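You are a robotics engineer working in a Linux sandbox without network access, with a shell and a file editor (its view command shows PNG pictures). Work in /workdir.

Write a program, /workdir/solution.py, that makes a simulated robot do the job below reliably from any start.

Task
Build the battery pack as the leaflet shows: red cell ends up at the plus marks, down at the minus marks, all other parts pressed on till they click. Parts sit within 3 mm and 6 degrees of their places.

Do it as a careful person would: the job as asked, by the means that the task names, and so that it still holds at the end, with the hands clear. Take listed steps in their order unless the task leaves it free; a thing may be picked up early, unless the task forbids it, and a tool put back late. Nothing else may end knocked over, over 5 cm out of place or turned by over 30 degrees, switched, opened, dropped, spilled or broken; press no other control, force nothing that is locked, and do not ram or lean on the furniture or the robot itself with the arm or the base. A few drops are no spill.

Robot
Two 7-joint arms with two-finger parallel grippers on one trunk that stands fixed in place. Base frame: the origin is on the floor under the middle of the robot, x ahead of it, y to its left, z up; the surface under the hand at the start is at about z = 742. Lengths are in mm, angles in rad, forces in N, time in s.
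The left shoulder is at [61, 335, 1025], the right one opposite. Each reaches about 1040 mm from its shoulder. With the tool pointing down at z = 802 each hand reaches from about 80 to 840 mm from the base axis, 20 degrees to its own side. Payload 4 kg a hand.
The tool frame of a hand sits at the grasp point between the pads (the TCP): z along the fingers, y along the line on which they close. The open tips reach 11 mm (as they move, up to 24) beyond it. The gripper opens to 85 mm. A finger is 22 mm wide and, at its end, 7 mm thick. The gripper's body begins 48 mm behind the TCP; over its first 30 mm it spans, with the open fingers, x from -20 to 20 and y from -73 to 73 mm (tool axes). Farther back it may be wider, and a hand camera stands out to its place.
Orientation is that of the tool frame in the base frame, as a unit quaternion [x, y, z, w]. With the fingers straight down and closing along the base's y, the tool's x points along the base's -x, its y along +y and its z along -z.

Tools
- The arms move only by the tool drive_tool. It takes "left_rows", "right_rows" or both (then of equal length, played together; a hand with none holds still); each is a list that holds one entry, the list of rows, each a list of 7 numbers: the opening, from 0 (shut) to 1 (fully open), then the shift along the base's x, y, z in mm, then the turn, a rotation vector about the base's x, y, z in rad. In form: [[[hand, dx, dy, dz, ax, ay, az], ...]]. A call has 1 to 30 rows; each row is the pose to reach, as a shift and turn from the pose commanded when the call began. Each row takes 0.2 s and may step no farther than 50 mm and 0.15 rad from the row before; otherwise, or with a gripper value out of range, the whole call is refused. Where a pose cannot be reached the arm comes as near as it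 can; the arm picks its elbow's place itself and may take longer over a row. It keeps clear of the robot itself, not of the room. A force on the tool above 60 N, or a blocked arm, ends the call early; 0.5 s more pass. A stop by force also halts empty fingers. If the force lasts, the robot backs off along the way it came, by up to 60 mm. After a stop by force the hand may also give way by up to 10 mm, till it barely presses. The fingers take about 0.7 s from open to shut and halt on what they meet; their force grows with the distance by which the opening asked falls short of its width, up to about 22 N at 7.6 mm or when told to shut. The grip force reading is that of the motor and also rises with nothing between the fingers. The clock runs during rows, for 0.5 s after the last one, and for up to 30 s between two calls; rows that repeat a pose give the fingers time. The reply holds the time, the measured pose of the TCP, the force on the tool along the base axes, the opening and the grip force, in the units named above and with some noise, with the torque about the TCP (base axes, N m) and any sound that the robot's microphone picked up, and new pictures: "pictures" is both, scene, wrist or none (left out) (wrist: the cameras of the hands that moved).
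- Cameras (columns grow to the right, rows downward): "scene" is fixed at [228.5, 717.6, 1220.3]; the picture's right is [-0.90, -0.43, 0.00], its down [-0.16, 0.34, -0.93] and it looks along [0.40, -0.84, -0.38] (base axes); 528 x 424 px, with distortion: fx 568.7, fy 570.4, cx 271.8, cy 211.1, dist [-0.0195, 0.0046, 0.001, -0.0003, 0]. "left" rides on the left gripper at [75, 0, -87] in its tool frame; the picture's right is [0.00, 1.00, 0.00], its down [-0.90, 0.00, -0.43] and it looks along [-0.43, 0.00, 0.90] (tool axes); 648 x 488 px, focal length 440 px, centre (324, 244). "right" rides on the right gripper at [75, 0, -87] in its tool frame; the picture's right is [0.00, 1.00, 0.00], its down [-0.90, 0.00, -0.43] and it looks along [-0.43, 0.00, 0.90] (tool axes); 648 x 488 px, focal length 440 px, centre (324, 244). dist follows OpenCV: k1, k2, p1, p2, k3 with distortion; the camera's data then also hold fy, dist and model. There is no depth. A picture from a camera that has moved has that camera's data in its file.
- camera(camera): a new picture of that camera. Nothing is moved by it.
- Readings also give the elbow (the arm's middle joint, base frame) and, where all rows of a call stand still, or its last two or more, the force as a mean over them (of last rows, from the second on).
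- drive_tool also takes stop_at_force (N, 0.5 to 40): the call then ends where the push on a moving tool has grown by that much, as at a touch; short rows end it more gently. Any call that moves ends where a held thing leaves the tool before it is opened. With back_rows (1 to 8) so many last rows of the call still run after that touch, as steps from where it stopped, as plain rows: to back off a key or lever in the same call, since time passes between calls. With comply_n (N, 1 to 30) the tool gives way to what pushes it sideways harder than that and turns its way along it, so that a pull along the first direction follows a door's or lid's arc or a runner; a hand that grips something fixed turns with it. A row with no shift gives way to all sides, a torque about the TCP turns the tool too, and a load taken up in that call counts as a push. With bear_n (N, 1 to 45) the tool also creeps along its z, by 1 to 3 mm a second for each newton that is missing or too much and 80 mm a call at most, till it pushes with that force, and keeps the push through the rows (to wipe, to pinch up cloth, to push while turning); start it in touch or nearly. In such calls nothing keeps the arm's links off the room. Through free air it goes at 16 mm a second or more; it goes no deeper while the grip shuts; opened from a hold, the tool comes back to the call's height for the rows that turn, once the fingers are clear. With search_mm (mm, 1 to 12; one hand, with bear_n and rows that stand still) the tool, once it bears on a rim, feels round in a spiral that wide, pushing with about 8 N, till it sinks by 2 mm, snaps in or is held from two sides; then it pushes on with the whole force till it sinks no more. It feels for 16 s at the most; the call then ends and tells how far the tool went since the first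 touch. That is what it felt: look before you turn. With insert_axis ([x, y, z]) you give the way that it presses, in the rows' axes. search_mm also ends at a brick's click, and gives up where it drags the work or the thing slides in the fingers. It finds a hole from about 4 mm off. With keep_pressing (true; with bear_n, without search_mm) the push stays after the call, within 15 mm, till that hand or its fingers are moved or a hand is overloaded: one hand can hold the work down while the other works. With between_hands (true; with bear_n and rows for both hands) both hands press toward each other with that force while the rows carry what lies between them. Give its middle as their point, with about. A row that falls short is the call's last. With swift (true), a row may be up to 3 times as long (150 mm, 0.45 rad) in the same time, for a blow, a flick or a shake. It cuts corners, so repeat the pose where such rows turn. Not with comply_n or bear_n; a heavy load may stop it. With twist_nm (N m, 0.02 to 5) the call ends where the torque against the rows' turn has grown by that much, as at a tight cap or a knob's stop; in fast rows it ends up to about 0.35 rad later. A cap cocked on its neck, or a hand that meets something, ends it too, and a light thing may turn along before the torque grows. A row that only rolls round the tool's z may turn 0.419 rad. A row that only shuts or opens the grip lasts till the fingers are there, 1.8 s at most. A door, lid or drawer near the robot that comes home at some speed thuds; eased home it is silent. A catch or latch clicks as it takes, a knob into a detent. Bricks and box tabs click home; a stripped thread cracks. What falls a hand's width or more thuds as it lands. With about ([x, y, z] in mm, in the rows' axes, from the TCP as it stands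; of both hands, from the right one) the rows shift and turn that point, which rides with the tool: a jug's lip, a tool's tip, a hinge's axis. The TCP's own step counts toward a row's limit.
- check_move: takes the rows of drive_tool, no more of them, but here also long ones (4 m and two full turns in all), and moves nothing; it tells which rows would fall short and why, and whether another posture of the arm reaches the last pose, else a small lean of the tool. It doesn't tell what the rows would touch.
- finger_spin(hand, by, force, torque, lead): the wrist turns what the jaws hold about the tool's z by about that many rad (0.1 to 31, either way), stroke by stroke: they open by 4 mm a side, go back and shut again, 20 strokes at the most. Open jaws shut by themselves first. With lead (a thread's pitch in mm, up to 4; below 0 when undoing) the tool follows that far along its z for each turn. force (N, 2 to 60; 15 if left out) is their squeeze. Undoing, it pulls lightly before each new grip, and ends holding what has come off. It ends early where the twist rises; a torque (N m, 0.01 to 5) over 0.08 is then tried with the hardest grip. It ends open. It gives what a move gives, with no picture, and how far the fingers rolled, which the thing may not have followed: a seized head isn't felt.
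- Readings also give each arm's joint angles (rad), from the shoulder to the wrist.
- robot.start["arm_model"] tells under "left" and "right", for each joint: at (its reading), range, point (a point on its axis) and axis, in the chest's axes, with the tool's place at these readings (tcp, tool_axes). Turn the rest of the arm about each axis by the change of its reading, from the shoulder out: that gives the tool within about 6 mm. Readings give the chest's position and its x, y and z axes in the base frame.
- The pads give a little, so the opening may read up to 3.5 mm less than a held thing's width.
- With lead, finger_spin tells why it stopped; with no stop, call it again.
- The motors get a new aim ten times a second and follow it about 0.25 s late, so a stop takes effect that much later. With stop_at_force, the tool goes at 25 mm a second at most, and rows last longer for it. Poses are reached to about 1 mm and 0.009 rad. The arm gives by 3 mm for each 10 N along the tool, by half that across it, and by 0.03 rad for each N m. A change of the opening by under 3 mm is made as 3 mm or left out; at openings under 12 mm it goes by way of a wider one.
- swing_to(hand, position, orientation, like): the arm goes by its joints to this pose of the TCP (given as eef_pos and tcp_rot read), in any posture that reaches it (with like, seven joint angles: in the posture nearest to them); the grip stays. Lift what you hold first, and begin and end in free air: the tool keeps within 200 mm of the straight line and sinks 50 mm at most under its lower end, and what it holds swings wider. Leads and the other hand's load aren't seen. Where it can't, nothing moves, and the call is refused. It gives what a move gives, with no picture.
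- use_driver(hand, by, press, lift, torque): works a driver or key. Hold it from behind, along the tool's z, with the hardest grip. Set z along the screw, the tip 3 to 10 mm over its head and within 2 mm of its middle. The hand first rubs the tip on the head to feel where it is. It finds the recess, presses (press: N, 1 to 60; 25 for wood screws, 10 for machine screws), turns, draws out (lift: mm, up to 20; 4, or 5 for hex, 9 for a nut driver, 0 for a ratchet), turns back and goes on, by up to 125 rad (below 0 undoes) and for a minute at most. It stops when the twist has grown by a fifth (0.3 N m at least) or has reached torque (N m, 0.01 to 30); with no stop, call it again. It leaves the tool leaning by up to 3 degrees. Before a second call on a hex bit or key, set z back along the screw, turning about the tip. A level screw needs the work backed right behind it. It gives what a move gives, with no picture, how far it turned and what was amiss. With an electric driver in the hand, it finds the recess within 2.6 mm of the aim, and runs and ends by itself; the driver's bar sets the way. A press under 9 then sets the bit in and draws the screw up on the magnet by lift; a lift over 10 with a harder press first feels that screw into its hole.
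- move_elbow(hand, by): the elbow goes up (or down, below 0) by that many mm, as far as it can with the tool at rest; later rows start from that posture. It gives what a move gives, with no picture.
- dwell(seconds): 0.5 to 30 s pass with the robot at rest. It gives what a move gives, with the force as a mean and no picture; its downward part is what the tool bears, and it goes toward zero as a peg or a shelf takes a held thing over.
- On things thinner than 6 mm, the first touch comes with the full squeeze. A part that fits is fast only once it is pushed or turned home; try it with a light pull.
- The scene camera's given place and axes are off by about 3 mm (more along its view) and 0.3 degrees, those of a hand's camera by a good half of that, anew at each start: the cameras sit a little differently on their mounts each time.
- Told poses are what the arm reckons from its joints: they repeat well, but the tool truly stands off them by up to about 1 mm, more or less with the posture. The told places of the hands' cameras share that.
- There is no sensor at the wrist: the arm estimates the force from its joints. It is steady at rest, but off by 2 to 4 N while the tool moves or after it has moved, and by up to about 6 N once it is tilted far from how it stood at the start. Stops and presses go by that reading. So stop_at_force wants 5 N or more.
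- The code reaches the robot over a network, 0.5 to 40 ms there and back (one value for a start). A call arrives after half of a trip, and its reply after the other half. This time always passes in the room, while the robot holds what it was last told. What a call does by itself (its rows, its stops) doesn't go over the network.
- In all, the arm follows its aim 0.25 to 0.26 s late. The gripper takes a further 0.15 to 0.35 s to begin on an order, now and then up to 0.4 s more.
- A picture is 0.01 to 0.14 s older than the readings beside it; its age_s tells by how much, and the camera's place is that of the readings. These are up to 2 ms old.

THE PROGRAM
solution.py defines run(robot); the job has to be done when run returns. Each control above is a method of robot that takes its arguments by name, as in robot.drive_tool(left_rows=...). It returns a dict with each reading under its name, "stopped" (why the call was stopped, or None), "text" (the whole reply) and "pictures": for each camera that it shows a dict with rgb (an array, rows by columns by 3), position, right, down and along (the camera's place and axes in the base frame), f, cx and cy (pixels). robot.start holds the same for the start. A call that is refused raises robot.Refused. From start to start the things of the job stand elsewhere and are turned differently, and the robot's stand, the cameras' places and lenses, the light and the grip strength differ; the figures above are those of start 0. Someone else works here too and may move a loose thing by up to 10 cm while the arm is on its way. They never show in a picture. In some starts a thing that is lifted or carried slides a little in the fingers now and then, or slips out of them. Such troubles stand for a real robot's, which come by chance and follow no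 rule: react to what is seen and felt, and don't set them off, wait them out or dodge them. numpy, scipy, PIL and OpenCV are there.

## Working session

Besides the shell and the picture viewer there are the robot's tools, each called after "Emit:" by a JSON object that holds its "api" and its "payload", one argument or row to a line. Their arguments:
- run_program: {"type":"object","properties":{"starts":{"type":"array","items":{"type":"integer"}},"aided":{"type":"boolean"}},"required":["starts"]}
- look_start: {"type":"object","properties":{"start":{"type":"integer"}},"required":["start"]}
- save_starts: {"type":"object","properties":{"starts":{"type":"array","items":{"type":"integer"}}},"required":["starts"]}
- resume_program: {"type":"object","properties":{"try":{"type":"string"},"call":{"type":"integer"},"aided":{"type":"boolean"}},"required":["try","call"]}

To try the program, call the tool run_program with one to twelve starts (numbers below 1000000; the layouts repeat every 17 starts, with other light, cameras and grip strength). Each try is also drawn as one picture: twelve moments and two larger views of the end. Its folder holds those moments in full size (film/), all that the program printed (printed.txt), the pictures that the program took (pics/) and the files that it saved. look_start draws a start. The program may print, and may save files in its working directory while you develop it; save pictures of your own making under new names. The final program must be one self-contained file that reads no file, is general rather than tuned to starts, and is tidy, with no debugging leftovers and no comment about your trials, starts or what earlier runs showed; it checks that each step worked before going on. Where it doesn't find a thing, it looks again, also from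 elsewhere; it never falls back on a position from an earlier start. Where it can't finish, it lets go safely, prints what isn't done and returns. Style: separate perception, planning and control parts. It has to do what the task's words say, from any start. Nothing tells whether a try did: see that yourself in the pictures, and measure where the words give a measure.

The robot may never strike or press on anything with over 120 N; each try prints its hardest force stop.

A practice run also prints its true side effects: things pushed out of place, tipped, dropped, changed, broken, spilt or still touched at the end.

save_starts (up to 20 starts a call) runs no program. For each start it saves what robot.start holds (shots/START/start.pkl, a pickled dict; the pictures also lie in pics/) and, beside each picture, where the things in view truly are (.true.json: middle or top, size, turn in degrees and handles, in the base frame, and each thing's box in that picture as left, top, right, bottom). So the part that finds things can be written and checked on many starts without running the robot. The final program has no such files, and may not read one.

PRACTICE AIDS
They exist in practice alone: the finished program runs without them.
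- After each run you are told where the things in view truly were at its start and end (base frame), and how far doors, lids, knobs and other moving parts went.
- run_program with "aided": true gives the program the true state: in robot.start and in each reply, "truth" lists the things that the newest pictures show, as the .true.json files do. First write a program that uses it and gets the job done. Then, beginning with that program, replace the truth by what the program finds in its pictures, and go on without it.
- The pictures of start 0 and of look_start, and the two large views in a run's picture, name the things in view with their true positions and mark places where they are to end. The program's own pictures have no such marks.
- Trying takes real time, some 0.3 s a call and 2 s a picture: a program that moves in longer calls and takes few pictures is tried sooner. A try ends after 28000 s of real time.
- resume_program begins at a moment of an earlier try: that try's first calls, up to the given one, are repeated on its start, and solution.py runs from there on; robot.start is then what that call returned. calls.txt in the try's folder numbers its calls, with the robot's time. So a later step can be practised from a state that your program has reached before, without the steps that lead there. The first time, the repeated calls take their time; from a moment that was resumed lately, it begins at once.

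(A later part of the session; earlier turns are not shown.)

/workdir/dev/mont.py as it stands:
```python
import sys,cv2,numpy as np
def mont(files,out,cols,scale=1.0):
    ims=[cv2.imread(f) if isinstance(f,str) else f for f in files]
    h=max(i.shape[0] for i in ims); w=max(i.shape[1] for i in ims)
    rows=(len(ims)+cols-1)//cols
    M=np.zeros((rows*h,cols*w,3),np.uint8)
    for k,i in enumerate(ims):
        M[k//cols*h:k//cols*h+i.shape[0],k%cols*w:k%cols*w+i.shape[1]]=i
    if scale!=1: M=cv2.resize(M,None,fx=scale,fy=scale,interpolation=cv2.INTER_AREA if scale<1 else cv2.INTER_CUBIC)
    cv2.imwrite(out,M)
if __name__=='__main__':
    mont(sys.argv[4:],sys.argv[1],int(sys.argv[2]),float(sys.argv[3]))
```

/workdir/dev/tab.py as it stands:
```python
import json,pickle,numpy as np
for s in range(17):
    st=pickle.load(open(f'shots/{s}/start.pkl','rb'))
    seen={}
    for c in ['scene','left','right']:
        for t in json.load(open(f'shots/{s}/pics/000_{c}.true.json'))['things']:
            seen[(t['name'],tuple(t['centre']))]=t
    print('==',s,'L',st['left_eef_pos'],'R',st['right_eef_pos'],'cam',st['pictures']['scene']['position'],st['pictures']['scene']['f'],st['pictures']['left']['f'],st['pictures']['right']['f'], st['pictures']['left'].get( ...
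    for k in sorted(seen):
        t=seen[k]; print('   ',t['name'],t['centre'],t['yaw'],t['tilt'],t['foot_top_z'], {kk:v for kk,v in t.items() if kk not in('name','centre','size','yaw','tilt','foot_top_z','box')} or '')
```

View /workdir/dev/m1.png

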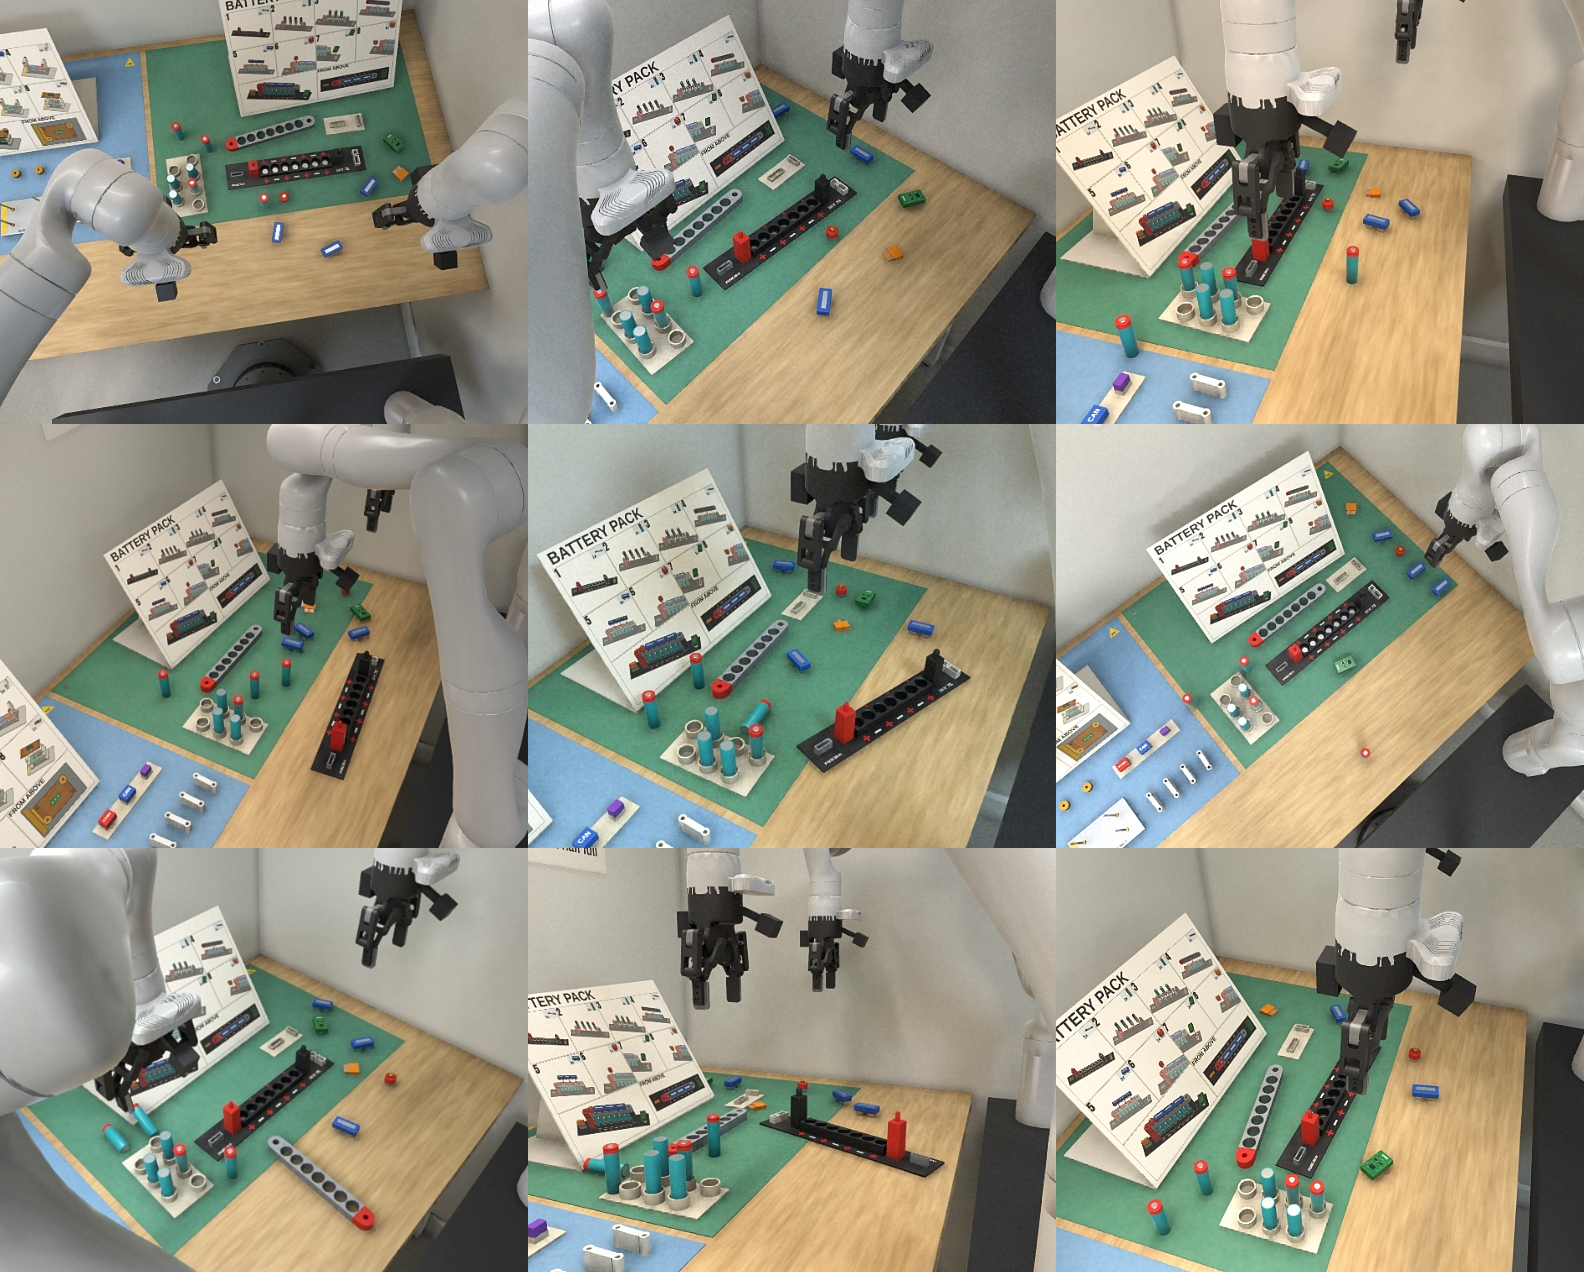

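```bash
cd /workdir; cat > dev/xlib.py <<'E'
import numpy as np, math, pickle, time
from scipy.spatial.transform import Rotation as Rot
def down(yaw=0.0, pitch=0.0, roll=0.0):
    """yaw deg about base z; pitch>0 tips the fingers forward"""
    R0=np.diag([-1.,1,-1])
    return Rot.from_euler('z',yaw,degrees=True).as_matrix()@Rot.from_euler('x',roll,degrees=True).as_matrix()@Rot.from_euler('y',-pitch,degrees=True).as_matrix()@R0
class X:
    def __init__(s,robot):
        s.r=robot; s.last=robot.start; s.grip={'left':1.0,'right':1.0}; s.n=0; s.log=[]
        s.state=dict(robot.start)
    def pose(s,h):
        return np.array(s.state[h+'_eef_pos'],float), Rot.from_quat(s.state[h+'_tcp_rot']).as_matrix()
    def upd(s,r):
        s.last=r; s.state.update(r); return r
    def move(s,h,p=None,R=None,g=None,step=45,astep=0.14,hold=0,pictures=None,verbose=False,**kw):
        p0,R0=s.pose(h)
        d=np.zeros(3) if p is None else np.array(p,float)-p0
        rv=np.zeros(3) if R is None else Rot.from_matrix(R@R0.T).as_rotvec()
        return s.rel(h,d,rv,g,step,astep,hold,pictures,verbose,**kw)
    def rel(s,h,d=(0,0,0),rv=(0,0,0),g=None,step=45,astep=0.14,hold=0,pictures=None,verbose=False,**kw):
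        d=np.array(d,float); rv=np.array(rv,float)
        if g is not None: s.grip[h]=g
        n=max(1,math.ceil(np.linalg.norm(d)/step),math.ceil(np.linalg.norm(rv)/astep))
        rows=[[s.grip[h],*map(float,d*k/n),*map(float,rv*k/n)] for k in range(1,n+1)]
        rows+= [rows[-1]]*hold
        if pictures: kw['pictures']=pictures
        r=s.upd(s.r.drive_tool(**{h+'_rows':[rows]},**kw))
        if verbose or r['stopped']: print('--',h,d.round(1),rv.round(3),kw,'\n',r['text'])
        return r
    def shot(s,h,tag=''):
        r=s.r.camera(camera=h)
        pic=r['pictures'][h]
        s.n+=1
        pickle.dump({'pic':pic,'tag':tag,'hand':h,'truth':r.get('truth'),'state':{k:v for k,v in s.state.items() if k not in('pictures','arm_model')}},open(f'shot{s.n:03d}.pkl','wb'))
        return r
    def campos(s,h,target,R,dist):
        al=R@np.array([-0.431,0,0.9023])
        return np.array(target)-al*dist-R@np.array([75,0,-87.])
E
cat > solution.py <<'E'
import sys; sys.path.insert(0,'/workdir/dev')
from xlib import *
def run(robot):
    x=X(robot)
    print(robot.start.keys()); print(robot.start.get('truth'))
    print([a for a in dir(robot) if not a.startswith('_')])
    x.move('left',[450,350,1050],verbose=True)
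    R=down(0,30)
    for tgt,dist in [([860,0,900],420),([880,80,960],230),([880,-80,960],230),([820,-80,850],230),([820,80,850],230)]:
        p=x.campos('right',tgt,R,dist)
        x.move('right',p,R,verbose=True)
        r=x.shot('right')
        print(r.keys()); print(r['text'])
E
```

```text
(no output)
```

Emit:
{"api": "run_program", "payload": {
  "starts": [0],
  "aided": true
}}

```text
start 0: the program ran to its end; ended at 13 s after 11 calls; force stops 0; side effects: none; picture: runs/003_start0/film.png
truly, at the start (base frame, mm): battery pack base middle [569.0, -111.0, 783.0], turned -89.0 degrees; teal battery cell middle [371.0, 68.0, 775.0], turned 99.0 degrees; teal battery cell middle [494.0, 126.0, 777.0], turned 106.0 degrees; teal battery cell middle [593.0, 167.0, 781.0], turned -90.0 degrees; teal battery cell middle [633.0, 167.0, 781.0], turned -90.0 degrees; teal battery cell middle [533.0, 215.0, 781.0], turned -90.0 degrees; teal battery cell middle [573.0, 215.0, 781.0], turned -90.0 degrees; teal battery cell middle [716.0, 278.0, 777.0], turned -76.0 degrees; upper cell holder middle [688.0, 10.0, 751.0], turned -89.0 degrees; blue cell link middle [718.0, -418.0, 753.0], turned 19.0 degrees; blue cell link middle [382.0, -297.0, 751.0], turned 46.0 degrees; blue cell link middle [490.0, -195.0, 753.0], turned 97.0 degrees; red terminal cap middle [688.0, -322.0, 756.0], turned 62.0 degrees; green protection module middle [408.0, -89.0, 750.0], turned 169.0 degrees; orange blade fuse middle [617.0, -342.0, 747.0], turned -160.0 degrees; cell rack middle [573.0, 191.0, 752.0], turned 0.0 degrees
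truly, at the end (base frame, mm): battery pack base middle [569.0, -111.0, 783.0], turned -89.0 degrees; teal battery cell middle [371.0, 68.0, 775.0], turned 99.0 degrees; teal battery cell middle [494.0, 126.0, 777.0], turned 106.0 degrees; teal battery cell middle [593.0, 167.0, 781.0], turned -90.0 degrees; teal battery cell middle [633.0, 167.0, 781.0], turned -90.0 degrees; teal battery cell middle [533.0, 215.0, 781.0], turned -90.0 degrees; teal battery cell middle [573.0, 215.0, 781.0], turned -90.0 degrees; teal battery cell middle [716.0, 278.0, 777.0], turned -76.0 degrees; upper cell holder middle [688.0, 10.0, 751.0], turned -89.0 degrees; blue cell link middle [718.0, -418.0, 753.0], turned 19.0 degrees; blue cell link middle [382.0, -297.0, 751.0], turned 46.0 degrees; blue cell link middle [490.0, -195.0, 753.0], turned 97.0 degrees; red terminal cap middle [688.0, -322.0, 756.0], turned 62.0 degrees; green protection module middle [408.0, -89.0, 750.0], turned 169.0 degrees; leaflet middle [844.0, -18.0, 875.0], turned -85.0 degrees; cell rack middle [573.0, 191.0, 752.0], turned 0.0 degrees
.23, -0.33, 0.07]
left_width: 85.2
left_grasp_force: 0.1
left_joint angles: [-0.461, 0.244, -0.518, 1.599, 0.124, 1.33, 3.067]
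left_elbow: [146.2, 378.9, 1434.1]
right_eef_pos: [799.2, -77.0, 1050.6]
right_tcp_rot: [0.0, 0.965, 0.001, 0.261]
right_contact_force: [0.1, -3.6, -2.0]
right_moment: [0.46, -0.24, 0.28]
right_width: 85.2
right_grasp_force: 0.1
right_joint angles: [0.283, 0.908, -0.461, 0.614, 0.639, 1.216, 2.564]
right_elbow: [378.8, -244.0, 1286.1]
right joints allow a turn about the tool's z of: [5.934, -0.524]
chest position: [0.1, -0.0, 1024.7]
chest axes: [[1.0, 0.0, 0.0], [0.0, 1.0, 0.0], [0.0, 0.0, 1.0]]
dict_keys(['stopped', 'text', 'taken', 'truth', 'pictures'])
taken
-- right [ -60.4   -3.  -108.3] [-0.002  0.005 -0.001] {} 
 time_s: 11.3
left_eef_pos: [450.2, 349.8, 1050.2]
left_tcp_rot: [0.0, 1.0, 0.0, 0.0]
left_contact_force: [-1.1, 1.7, -2.1]
left_moment: [-0.35, -0.27, 0.11]
left_width: 85.2
left_grasp_force: 0.0
left_joint angles: [-0.459, 0.244, -0.518, 1.599, 0.124, 1.33, 3.067]
left_elbow: [146.2, 378.9, 1434.1]
right_eef_pos: [738.5, -81.9, 942.4]
right_tcp_rot: [0.0, 0.967, -0.002, 0.256]
right_contact_force: [0.7, -1.6, -1.1]
right_moment: [0.35, 0.03, 0.0]
right_width: 85.2
right_grasp_force: 0.1
right_joint angles: [0.248, 0.801, -0.396, 1.183, 0.714, 0.831, 2.281]
right_elbow: [352.0, -262.0, 1319.9]
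right joints allow a turn about the tool's z of: [6.283, -0.873]
chest position: [0.1, -0.0, 1024.7]
chest axes: [[1.0, 0.0, 0.0], [0.0, 1.0, 0.0], [0.0, 0.0, 1.0]]
dict_keys(['stopped', 'text', 'taken', 'truth', 'pictures'])
taken
-- right [ 3.000e-01  1.619e+02 -1.000e-01] [ 0.004 -0.006  0.001] {} 
 time_s: 12.8
left_eef_pos: [450.1, 350.0, 1050.2]
left_tcp_rot: [-0.001, 1.0, 0.0, 0.0]
left_contact_force: [-2.1, 1.7, -2.0]
left_moment: [-0.37, -0.47, 0.19]
left_width: 85.2
left_grasp_force: 0.0
left_joint angles: [-0.461, 0.244, -0.518, 1.599, 0.124, 1.33, 3.067]
left_elbow: [146.2, 378.9, 1434.1]
right_eef_pos: [738.6, 80.7, 942.1]
right_tcp_rot: [-0.002, 0.966, -0.003, 0.26]
right_contact_force: [1.0, -2.0, -1.3]
right_moment: [0.38, 0.0, 0.2]
right_width: 85.2
right_grasp_force: 0.1
right_joint angles: [0.56, 1.028, -0.36, 0.691, 0.721, 1.108, 2.236]
right_elbow: [368.1, -144.1, 1244.0]
right joints allow a turn about the tool's z of: [5.76, -0.873]
chest position: [0.1, 0.1, 1024.7]
chest axes: [[1.0, 0.0001, 0.0], [-0.0001, 1.0, 0.0], [0.0, 0.0, 1.0]]
dict_keys(['stopped', 'text', 'taken', 'truth', 'pictures'])
taken
```

```bash
cd /workdir; ls -R runs/003_start0; head -c 3500 runs/003_start0/printed.txt | tail -c 3500 | cut -c1-600; cat runs/003_start0/calls.txt | cut -c1-200; python3 dev/mont.py dev/m1.png 2 1.3 runs/003_start0/pics/*right.png
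```

```text
runs/003_start0:
calls.txt
film
film.png
pics
printed.txt
shot001.pkl
shot002.pkl
shot003.pkl
shot004.pkl
shot005.pkl
solution.py

runs/003_start0/film:
00_0s.png
01_0s.png
02_7s.png
03_7s.png
04_7s.png
05_7s.png
06_13s.png
07_13s.png
08_13s.png
09_13s.png
10_13s.png
11_13s.png

runs/003_start0/pics:
000_left.json
000_left.png
000_right.json
000_right.png
000_scene.json
000_scene.png
003_right.json
003_right.png
006_right.json
006_right.png
008_right.json
008_right.png
010_right.json
010_right.png
013_right.json
013_right.png
dict_keys(['stopped', 'text', 'time_s', 'left_eef_pos', 'left_tcp_rot', 'left_contact_force', 'left_moment', 'left_width', 'left_grasp_force', 'left_joint angles', 'left_elbow', 'right_eef_pos', 'right_tcp_rot', 'right_contact_force', 'right_moment', 'right_width', 'right_grasp_force', 'right_joint angles', 'right_elbow', 'chest position', 'chest axes', 'truth', 'pictures', 'arm_model'])
[{'name': 'battery pack base', 'centre': [569.0, -111.0, 783.0], 'size': [358.0, 68.0, 83.0], 'yaw': -89.0, 'tilt': 0, 'foot_top_z': [742.0, 825.0]}, {'name': 'teal battery cell', 'centre': [371.0, 68.0, 775.0], 'size': [21.0, 21.0, 70.0], 'yaw': 99.0, 'tilt': 0, 'foot_top_z': [740.0, 810.0]}, {'name': 'teal battery cell', 'centre': [494.0, 126.0, 777.0], 'size': [21.0, 21.0, 70.0], 'yaw': 106.0, 'tilt': 0, 'foot_top_z': [742.0, 812.0]}, {'name': 'teal battery cell', 'centre': [593.0, 167.0, 781.0], 'size': [21.0, 21.0, 70.0], 'yaw': -90.0, 'tilt': 180, 'foot_top_z': [746.0, 816.0]}, {'name': 
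['Refused', 'start']
-- left [-85.  256.3  48.6] [0. 0. 0.] {} 
 time_s: 2.1
left_eef_pos: [450.1, 349.9, 1050.2]
left_tcp_rot: [0.0, 1.0, -0.001, 0.001]
left_contact_force: [-1.1, 1.2, -0.8]
left_moment: [-0.17, -0.28, 0.09]
left_width: 85.2
left_grasp_force: 0.2
left_joint angles: [-0.461, 0.244, -0.518, 1.6, 0.122, 1.33, 3.068]
left_elbow: [144.9, 379.1, 1434.0]
right_eef_pos: [463.0, -284.1, 1017.8]
right_tcp_rot: [-0.001, 1.0, 0.0, 0.0]
right_contact_force: [0.4, -0.2, 0.1]
right_moment: [0.03, 0.08, -0.06]
right_width: 85.2
right_grasp_force: 0.0
right_joint angles: [-0.419, 0.346, -0.724, 1.627, 0.237, 1.26, 2.794]
right_elbow: [183.9, -392.9, 1422.2]
left joints allow a turn about the tool's z of: [0.0, -6.283]
chest position: [0.1, -0.0, 102
1 2.1 s drive_tool
2 5.0 s drive_tool
3 5.0 s camera
4 7.0 s drive_tool
5 7.0 s camera
6 9.3 s drive_tool
7 9.4 s camera
8 11.3 s drive_tool
9 11.3 s camera
10 12.8 s drive_tool
11 12.8 s camera
```

View /workdir/dev/m1.png

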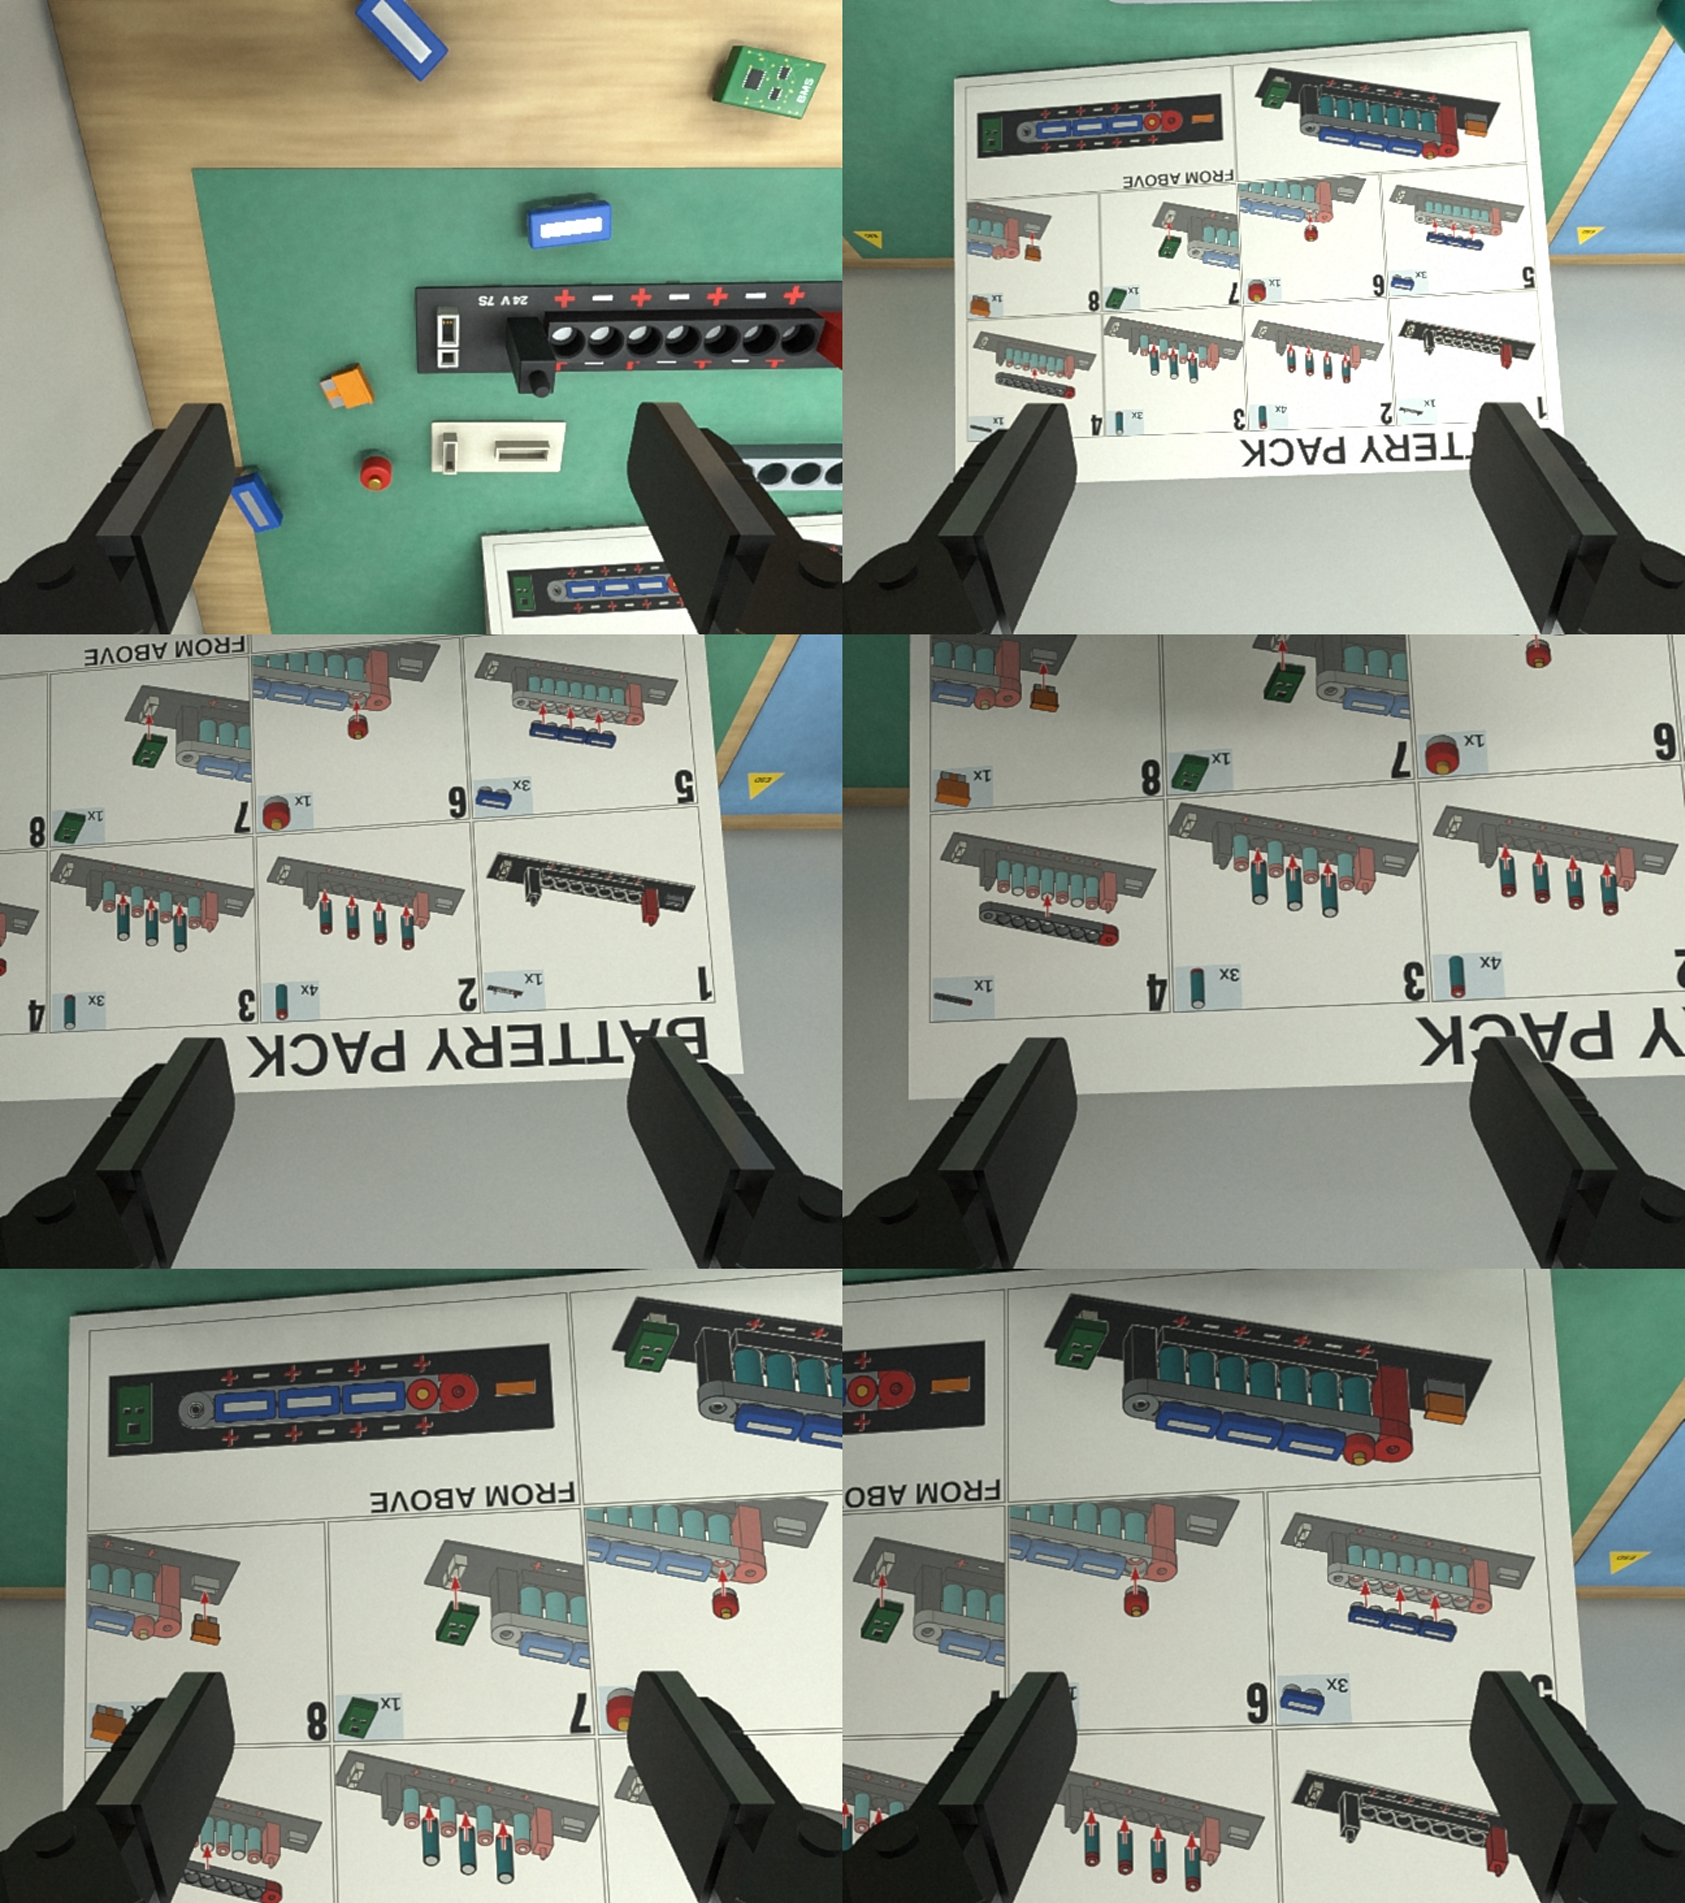

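```bash
cd /workdir
cat > solution.py <<'E'
import sys; sys.path.insert(0,'/workdir/dev')
from xlib import *
def run(robot):
    x=X(robot)
    x.move('left',[400,450,1080])
    def look(tgt,yaw,dist,pitch=0,tag=''):
        R=down(yaw,pitch)
        p=x.campos('right',tgt,R,dist)
        p0,R0=x.pose('right')
        if np.linalg.norm(p[:2]-p0[:2])>30 or np.abs(R-R0).max()>0.1:
            zz=max(p[2],p0[2],880)
            x.move('right',[p0[0],p0[1],zz])
            x.move('right',[p[0],p[1],zz],R)
        r=x.move('right',p,R,hold=1)
        print(tag,yaw,pitch,p.round(),r['right_eef_pos'],r['right_joint angles'])
        x.shot('right',tag)
    for yaw in (0,-90,90):
        look([567,-262,755],yaw,190,tag='modsock')
        look([569,-111,770],yaw,230,tag='sockets')
        look([571,30,755],yaw,190 if yaw!=90 else 210,tag='fusesock')
    look([569,-111,770],0,300,pitch=-25,tag='top')
    look([569,-220,770],0,220,pitch=-25,tag='top')
    look([569,0,770],0,220,pitch=-25,tag='top')
    look([569,-200,780],0,220,pitch=40,tag='side')
    look([569,-20,780],0,220,pitch=40,tag='side')
    look([408,-89,755],0,140,tag='module')
    look([408,-89,755],-90,140,tag='module')
    look([382,-297,755],-30,140,tag='link')
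    look([617,-342,750],0,140,tag='fuse')
    look([617,-342,750],-70,140,tag='fuse')
    look([688,-322,755],0,150,tag='cap')
    look([673,-228,750],0,200,tag='stand')
    look([688,10,760],0,230,pitch=-25,tag='holder')
    look([573,191,780],0,230,tag='rack')
E
```

```text
(no output)
```

Emit:
{"api": "run_program", "payload": {
  "starts": [0],
  "aided": true
}}

```text
start 0: the program ran to its end; ended at 99 s after 93 calls; force stops 0; side effects: none; picture: runs/004_start0/film.png
truly, at the start (base frame, mm): battery pack base middle [569.0, -111.0, 783.0], turned -89.0 degrees; teal battery cell middle [371.0, 68.0, 775.0], turned 99.0 degrees; teal battery cell middle [494.0, 126.0, 777.0], turned 106.0 degrees; teal battery cell middle [593.0, 167.0, 781.0], turned -90.0 degrees; teal battery cell middle [633.0, 167.0, 781.0], turned -90.0 degrees; teal battery cell middle [533.0, 215.0, 781.0], turned -90.0 degrees; teal battery cell middle [573.0, 215.0, 781.0], turned -90.0 degrees; teal battery cell middle [716.0, 278.0, 777.0], turned -76.0 degrees; upper cell holder middle [688.0, 10.0, 751.0], turned -89.0 degrees; blue cell link middle [718.0, -418.0, 753.0], turned 19.0 degrees; blue cell link middle [382.0, -297.0, 751.0], turned 46.0 degrees; blue cell link middle [490.0, -195.0, 753.0], turned 97.0 degrees; red terminal cap middle [688.0, -322.0, 756.0], turned 62.0 degrees; green protection module middle [408.0, -89.0, 750.0], turned 169.0 degrees; orange blade fuse middle [617.0, -342.0, 747.0], turned -160.0 degrees; cell rack middle [573.0, 191.0, 752.0], turned 0.0 degrees
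truly, at the end (base frame, mm): battery pack base middle [569.0, -111.0, 783.0], turned -89.0 degrees; teal battery cell middle [371.0, 68.0, 775.0], turned 99.0 degrees; teal battery cell middle [494.0, 126.0, 777.0], turned 106.0 degrees; teal battery cell middle [593.0, 167.0, 781.0], turned -90.0 degrees; teal battery cell middle [633.0, 167.0, 781.0], turned -90.0 degrees; teal battery cell middle [533.0, 215.0, 781.0], turned -90.0 degrees; teal battery cell middle [573.0, 215.0, 781.0], turned -90.0 degrees; teal battery cell middle [716.0, 278.0, 777.0], turned -76.0 degrees; upper cell holder middle [688.0, 10.0, 751.0], turned -89.0 degrees; blue cell link middle [718.0, -418.0, 753.0], turned 19.0 degrees; blue cell link middle [382.0, -297.0, 751.0], turned 46.0 degrees; blue cell link middle [490.0, -195.0, 753.0], turned 97.0 degrees; red terminal cap middle [688.0, -322.0, 756.0], turned 62.0 degrees; green protection module middle [408.0, -89.0, 750.0], turned 169.0 degrees; cell rack middle [573.0, 191.0, 752.0], turned 0.0 degrees; white spacer bar middle [533.0, 336.0, 754.0], turned -93.0 degrees
t: [-0.26, -0.21, 0.03]
left_width: 85.2
left_grasp_force: 0.2
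left_joint angles: [-1.312, 0.389, -1.377, 1.593, 0.384, 1.477, 3.054]
left_elbow: [88.9, 482.0, 1416.0]
right_eef_pos: [563.9, -163.8, 894.3]
right_tcp_rot: [-0.482, 0.876, -0.007, 0.005]
right_contact_force: [0.4, 0.4, -1.3]
right_moment: [-0.08, 0.05, -0.07]
right_width: 85.2
right_grasp_force: 0.1
right_joint angles: [-0.271, 1.079, -1.374, 1.415, 1.068, 1.471, 3.075]
right_elbow: [412.0, -438.0, 1228.9]
right joints allow a turn about the tool's z of: [6.283, 0.0]
the right upper arm leant on something, up to 29 N
chest position: [0.1, 0.3, 1024.7]
chest axes: [[1.0, 0.0, 0.0], [0.0, 1.0, -0.0003], [0.0, 0.0003, 1.0]]
hardest press of base, trunk or arm so far: 41 N
stops so far: 4
stopped in row 1 (right hand): the arm was blocked; the commanded pose is now the measured one
sockets 90 0 [ 569. -135.  891.] [563.9, -163.8, 894.3] [-0.271, 1.079, -1.374, 1.415, 1.068, 1.471, 3.075]
fusesock 90 0 [571.  14. 857.] [565.9, -110.4, 893.3] [-0.068, 1.513, -2.042, 1.33, 1.646, 2.042, 3.056]
top 0 -25 [ 597. -111.  959.] [593.0, -111.8, 955.5] [0.304, 1.124, -0.15, 0.351, 0.0, 2.053, 2.838]
top 0 -25 [ 598. -220.  879.] [597.7, -220.1, 878.4] [0.117, 1.082, -0.152, 0.705, 0.045, 1.787, 2.923]
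top 0 -25 [598.   0. 879.] [595.2, -51.0, 879.8] [0.382, 1.323, -0.185, 0.154, -0.014, 2.056, 2.677]
side 0 40 [ 482. -200.  853.] [482.7, -200.6, 853.0] [1.251, 0.682, 1.037, 2.478, 0.555, -0.464, 2.019]
side 0 40 [482. -20. 853.] [482.0, -20.2, 853.0] [1.511, 0.738, 0.833, 2.087, 0.428, 0.061, 1.77]
module 0 0 [423. -89. 794.] [422.4, -89.4, 794.4] [0.62, 0.648, 0.049, 1.878, -0.044, 0.621, 2.597]
module -90 0 [ 408. -104.  794.] [408.2, -103.8, 793.9] [0.85, 0.641, 0.401, 1.96, -0.422, 0.62, 1.403]
link -30 0 [ 395. -304.  794.] [395.3, -304.7, 794.1] [0.197, 0.518, 0.168, 2.206, -0.197, 0.435, 2.747]
fuse 0 0 [ 632. -342.  789.] [631.6, -341.3, 788.9] [-0.241, 0.927, -0.422, 1.354, 0.419, 0.941, 2.866]
fuse -70 0 [ 622. -356.  789.] [621.5, -356.2, 789.4] [-0.133, 0.871, -0.154, 1.395, 0.152, 0.887, 1.859]
cap 0 0 [ 698. -322.  803.] [698.9, -323.2, 804.3] [-0.157, 1.045, -0.417, 1.009, 0.398, 1.154, 2.916]
stand 0 0 [ 662. -228.  843.] [662.1, -227.9, 843.1] [-0.03, 0.942, -0.44, 1.11, 0.382, 1.169, 2.744]
holder 0 -25 [717.  10. 879.] [685.8, -120.3, 879.4] [0.288, 1.344, -0.4, 0.042, 0.328, 1.946, 2.815]
rack 0 0 [549. 191. 901.] [547.6, 189.5, 899.9] [0.812, 1.318, -0.471, 0.021, 0.468, 1.803, 2.318]
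```

```bash
cd /workdir; grep -E "^(--|modsock|sockets|fusesock|stopped|the |hardest|row|.*short)" runs/004_start0/printed.txt | cut -c1-250; ls runs/004_start0/pics/*.png | tr '\n' ' '; python3 dev/mont.py dev/m1.png 3 1 $(ls runs/004_start0/pics/*right.png | sed -n 2,10p)
```

```text
modsock 0 0 [ 560. -262.  839.] [559.9, -262.7, 838.4] [-0.215, 0.768, -0.583, 1.578, 0.49, 0.946, 2.611]
sockets 0 0 [ 545. -111.  891.] [545.1, -111.2, 891.1] [0.077, 0.752, -0.616, 1.412, 0.447, 1.117, 2.381]
fusesock 0 0 [564.  30. 839.] [563.7, 30.2, 839.7] [0.38, 0.988, -0.56, 1.075, 0.492, 1.201, 2.238]
modsock -90 0 [ 567. -255.  839.] [566.4, -255.0, 838.2] [0.014, 0.71, -0.211, 1.559, 0.173, 0.89, 1.288]
sockets -90 0 [569. -87. 891.] [569.6, -86.5, 890.8] [0.342, 0.744, -0.194, 1.288, 0.15, 1.121, 1.018]
fusesock -90 0 [571.  37. 839.] [571.2, 36.6, 839.2] [0.538, 0.953, -0.187, 1.03, 0.157, 1.173, 0.862]
-- right [  -4.1 -305.6   -0.4] [ 2.000e-03 -1.100e-02  3.142e+00] {} 
the right upper arm leant on something, up to 23 N
stopped in row 19 (right hand): the arm was blocked (upper arm on something outside); the commanded pose is now the measured one
-- right [  0.5 -76.3 -41.1] [-0.001  0.004  0.73 ] {} 
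the right upper arm leant on something, up to 47 N
hardest press of base, trunk or arm so far: 41 N
stopped in row 2 (right hand): the arm was blocked (upper arm on something outside); the commanded pose is now the measured one
modsock 90 0 [ 567. -269.  839.] [565.9, -177.9, 886.5] [-0.258, 0.958, -1.148, 1.438, 0.902, 1.311, 3.054]
-- right [ 3.  42.9 -0.1] [0.004 0.022 0.702] {} 
the right upper arm leant on something, up to 19 N
hardest press of base, trunk or arm so far: 41 N
stopped in row 2 (right hand): the arm was blocked; the commanded pose is now the measured one
-- right [ 4.8 32.5 -1.8] [0.004 0.013 0.599] {} 
the right upper arm leant on something, up to 29 N
hardest press of base, trunk or arm so far: 41 N
stopped in row 1 (right hand): the arm was blocked; the commanded pose is now the measured one
sockets 90 0 [ 569. -135.  891.] [563.9, -163.8, 894.3] [-0.271, 1.079, -1.374, 1.415, 1.068, 1.471, 3.075]
fusesock 90 0 [571.  14. 857.] [565.9, -110.4, 893.3] [-0.068, 1.513, -2.042, 1.33, 1.646, 2.042, 3.056]
runs/004_start0/pics/000_left.png runs/004_start0/pics/000_right.png runs/004_start0/pics/000_scene.png runs/004_start0/pics/006_right.png runs/004_start0/pics/010_right.png runs/004_start0/pics/015_right.png runs/004_start0/pics/020_right.png runs/004_start0/pics/024_right.png runs/004_start0/pics/029_right.png runs/004_start0/pics/034_right.png runs/004_start0/pics/038_right.png runs/004_start0/pics/043_right.png runs/004_start0/pics/048_right.png runs/004_start0/pics/052_right.png runs/004_start0/pics/057_right.png runs/004_start0/pics/062_right.png runs/004_start0/pics/066_right.png runs/004_start0/pics/071_right.png runs/004_start0/pics/076_right.png runs/004_start0/pics/081_right.png runs/004_start0/pics/085_right.png runs/004_start0/pics/090_right.png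 runs/004_start0/pics/095_right.png runs/004_start0/pics/099_right.png runs/004_start0/pics/104_right.png runs/004_start0/pics/109_right.png 
```

View /workdir/runs/004_start0/film.png

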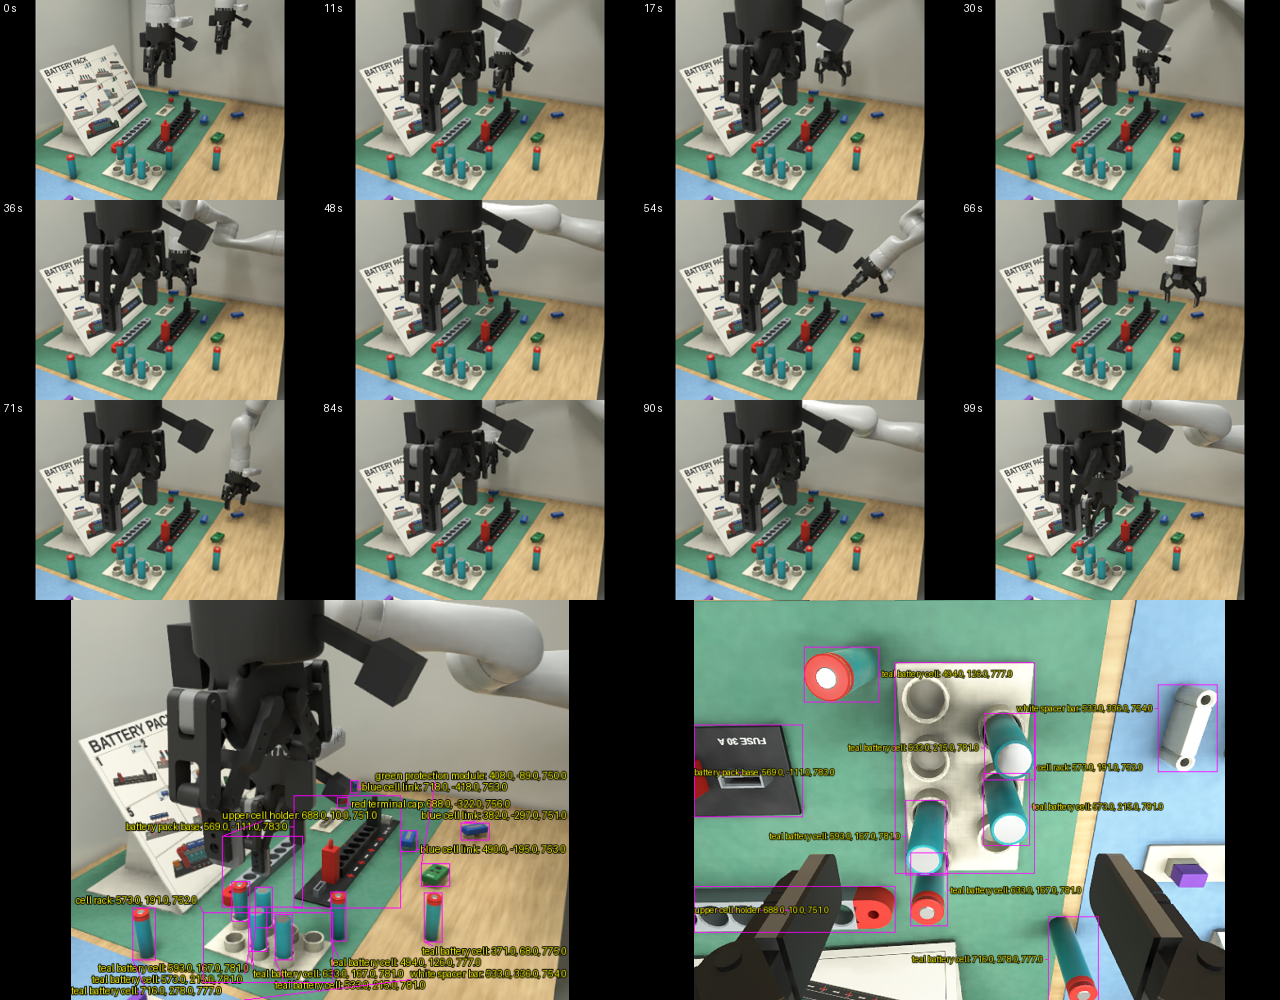

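View /workdir/dev/m1.png

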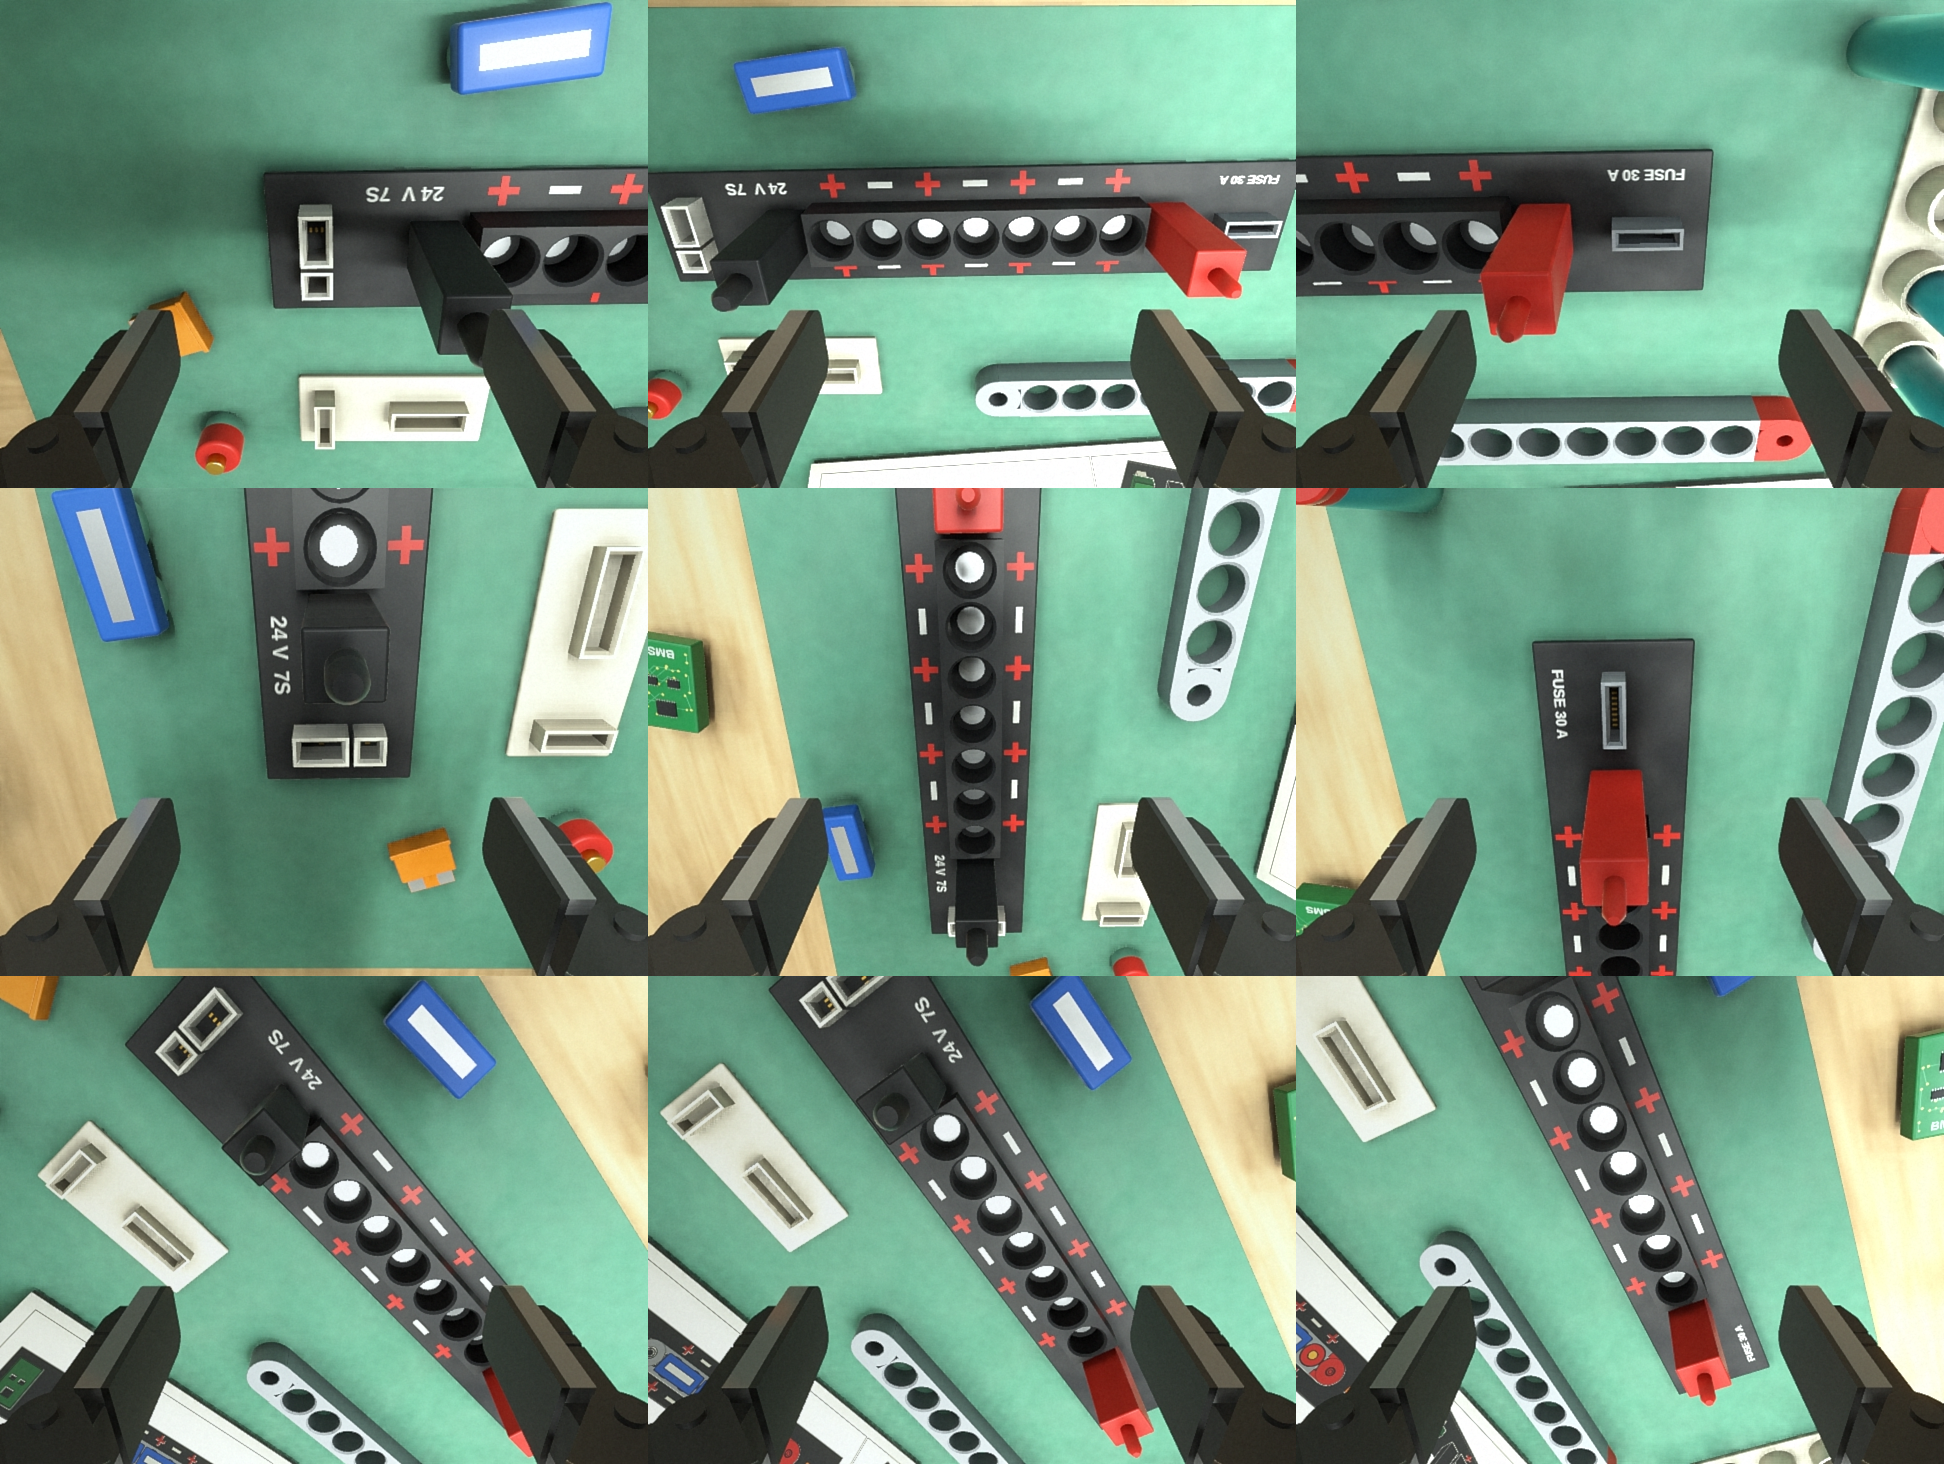

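```bash
cd /workdir; python3 dev/mont.py dev/m2.png 3 1 $(ls runs/004_start0/pics/*right.png | sed -n '11,22p')
```

```text
(no output)
```

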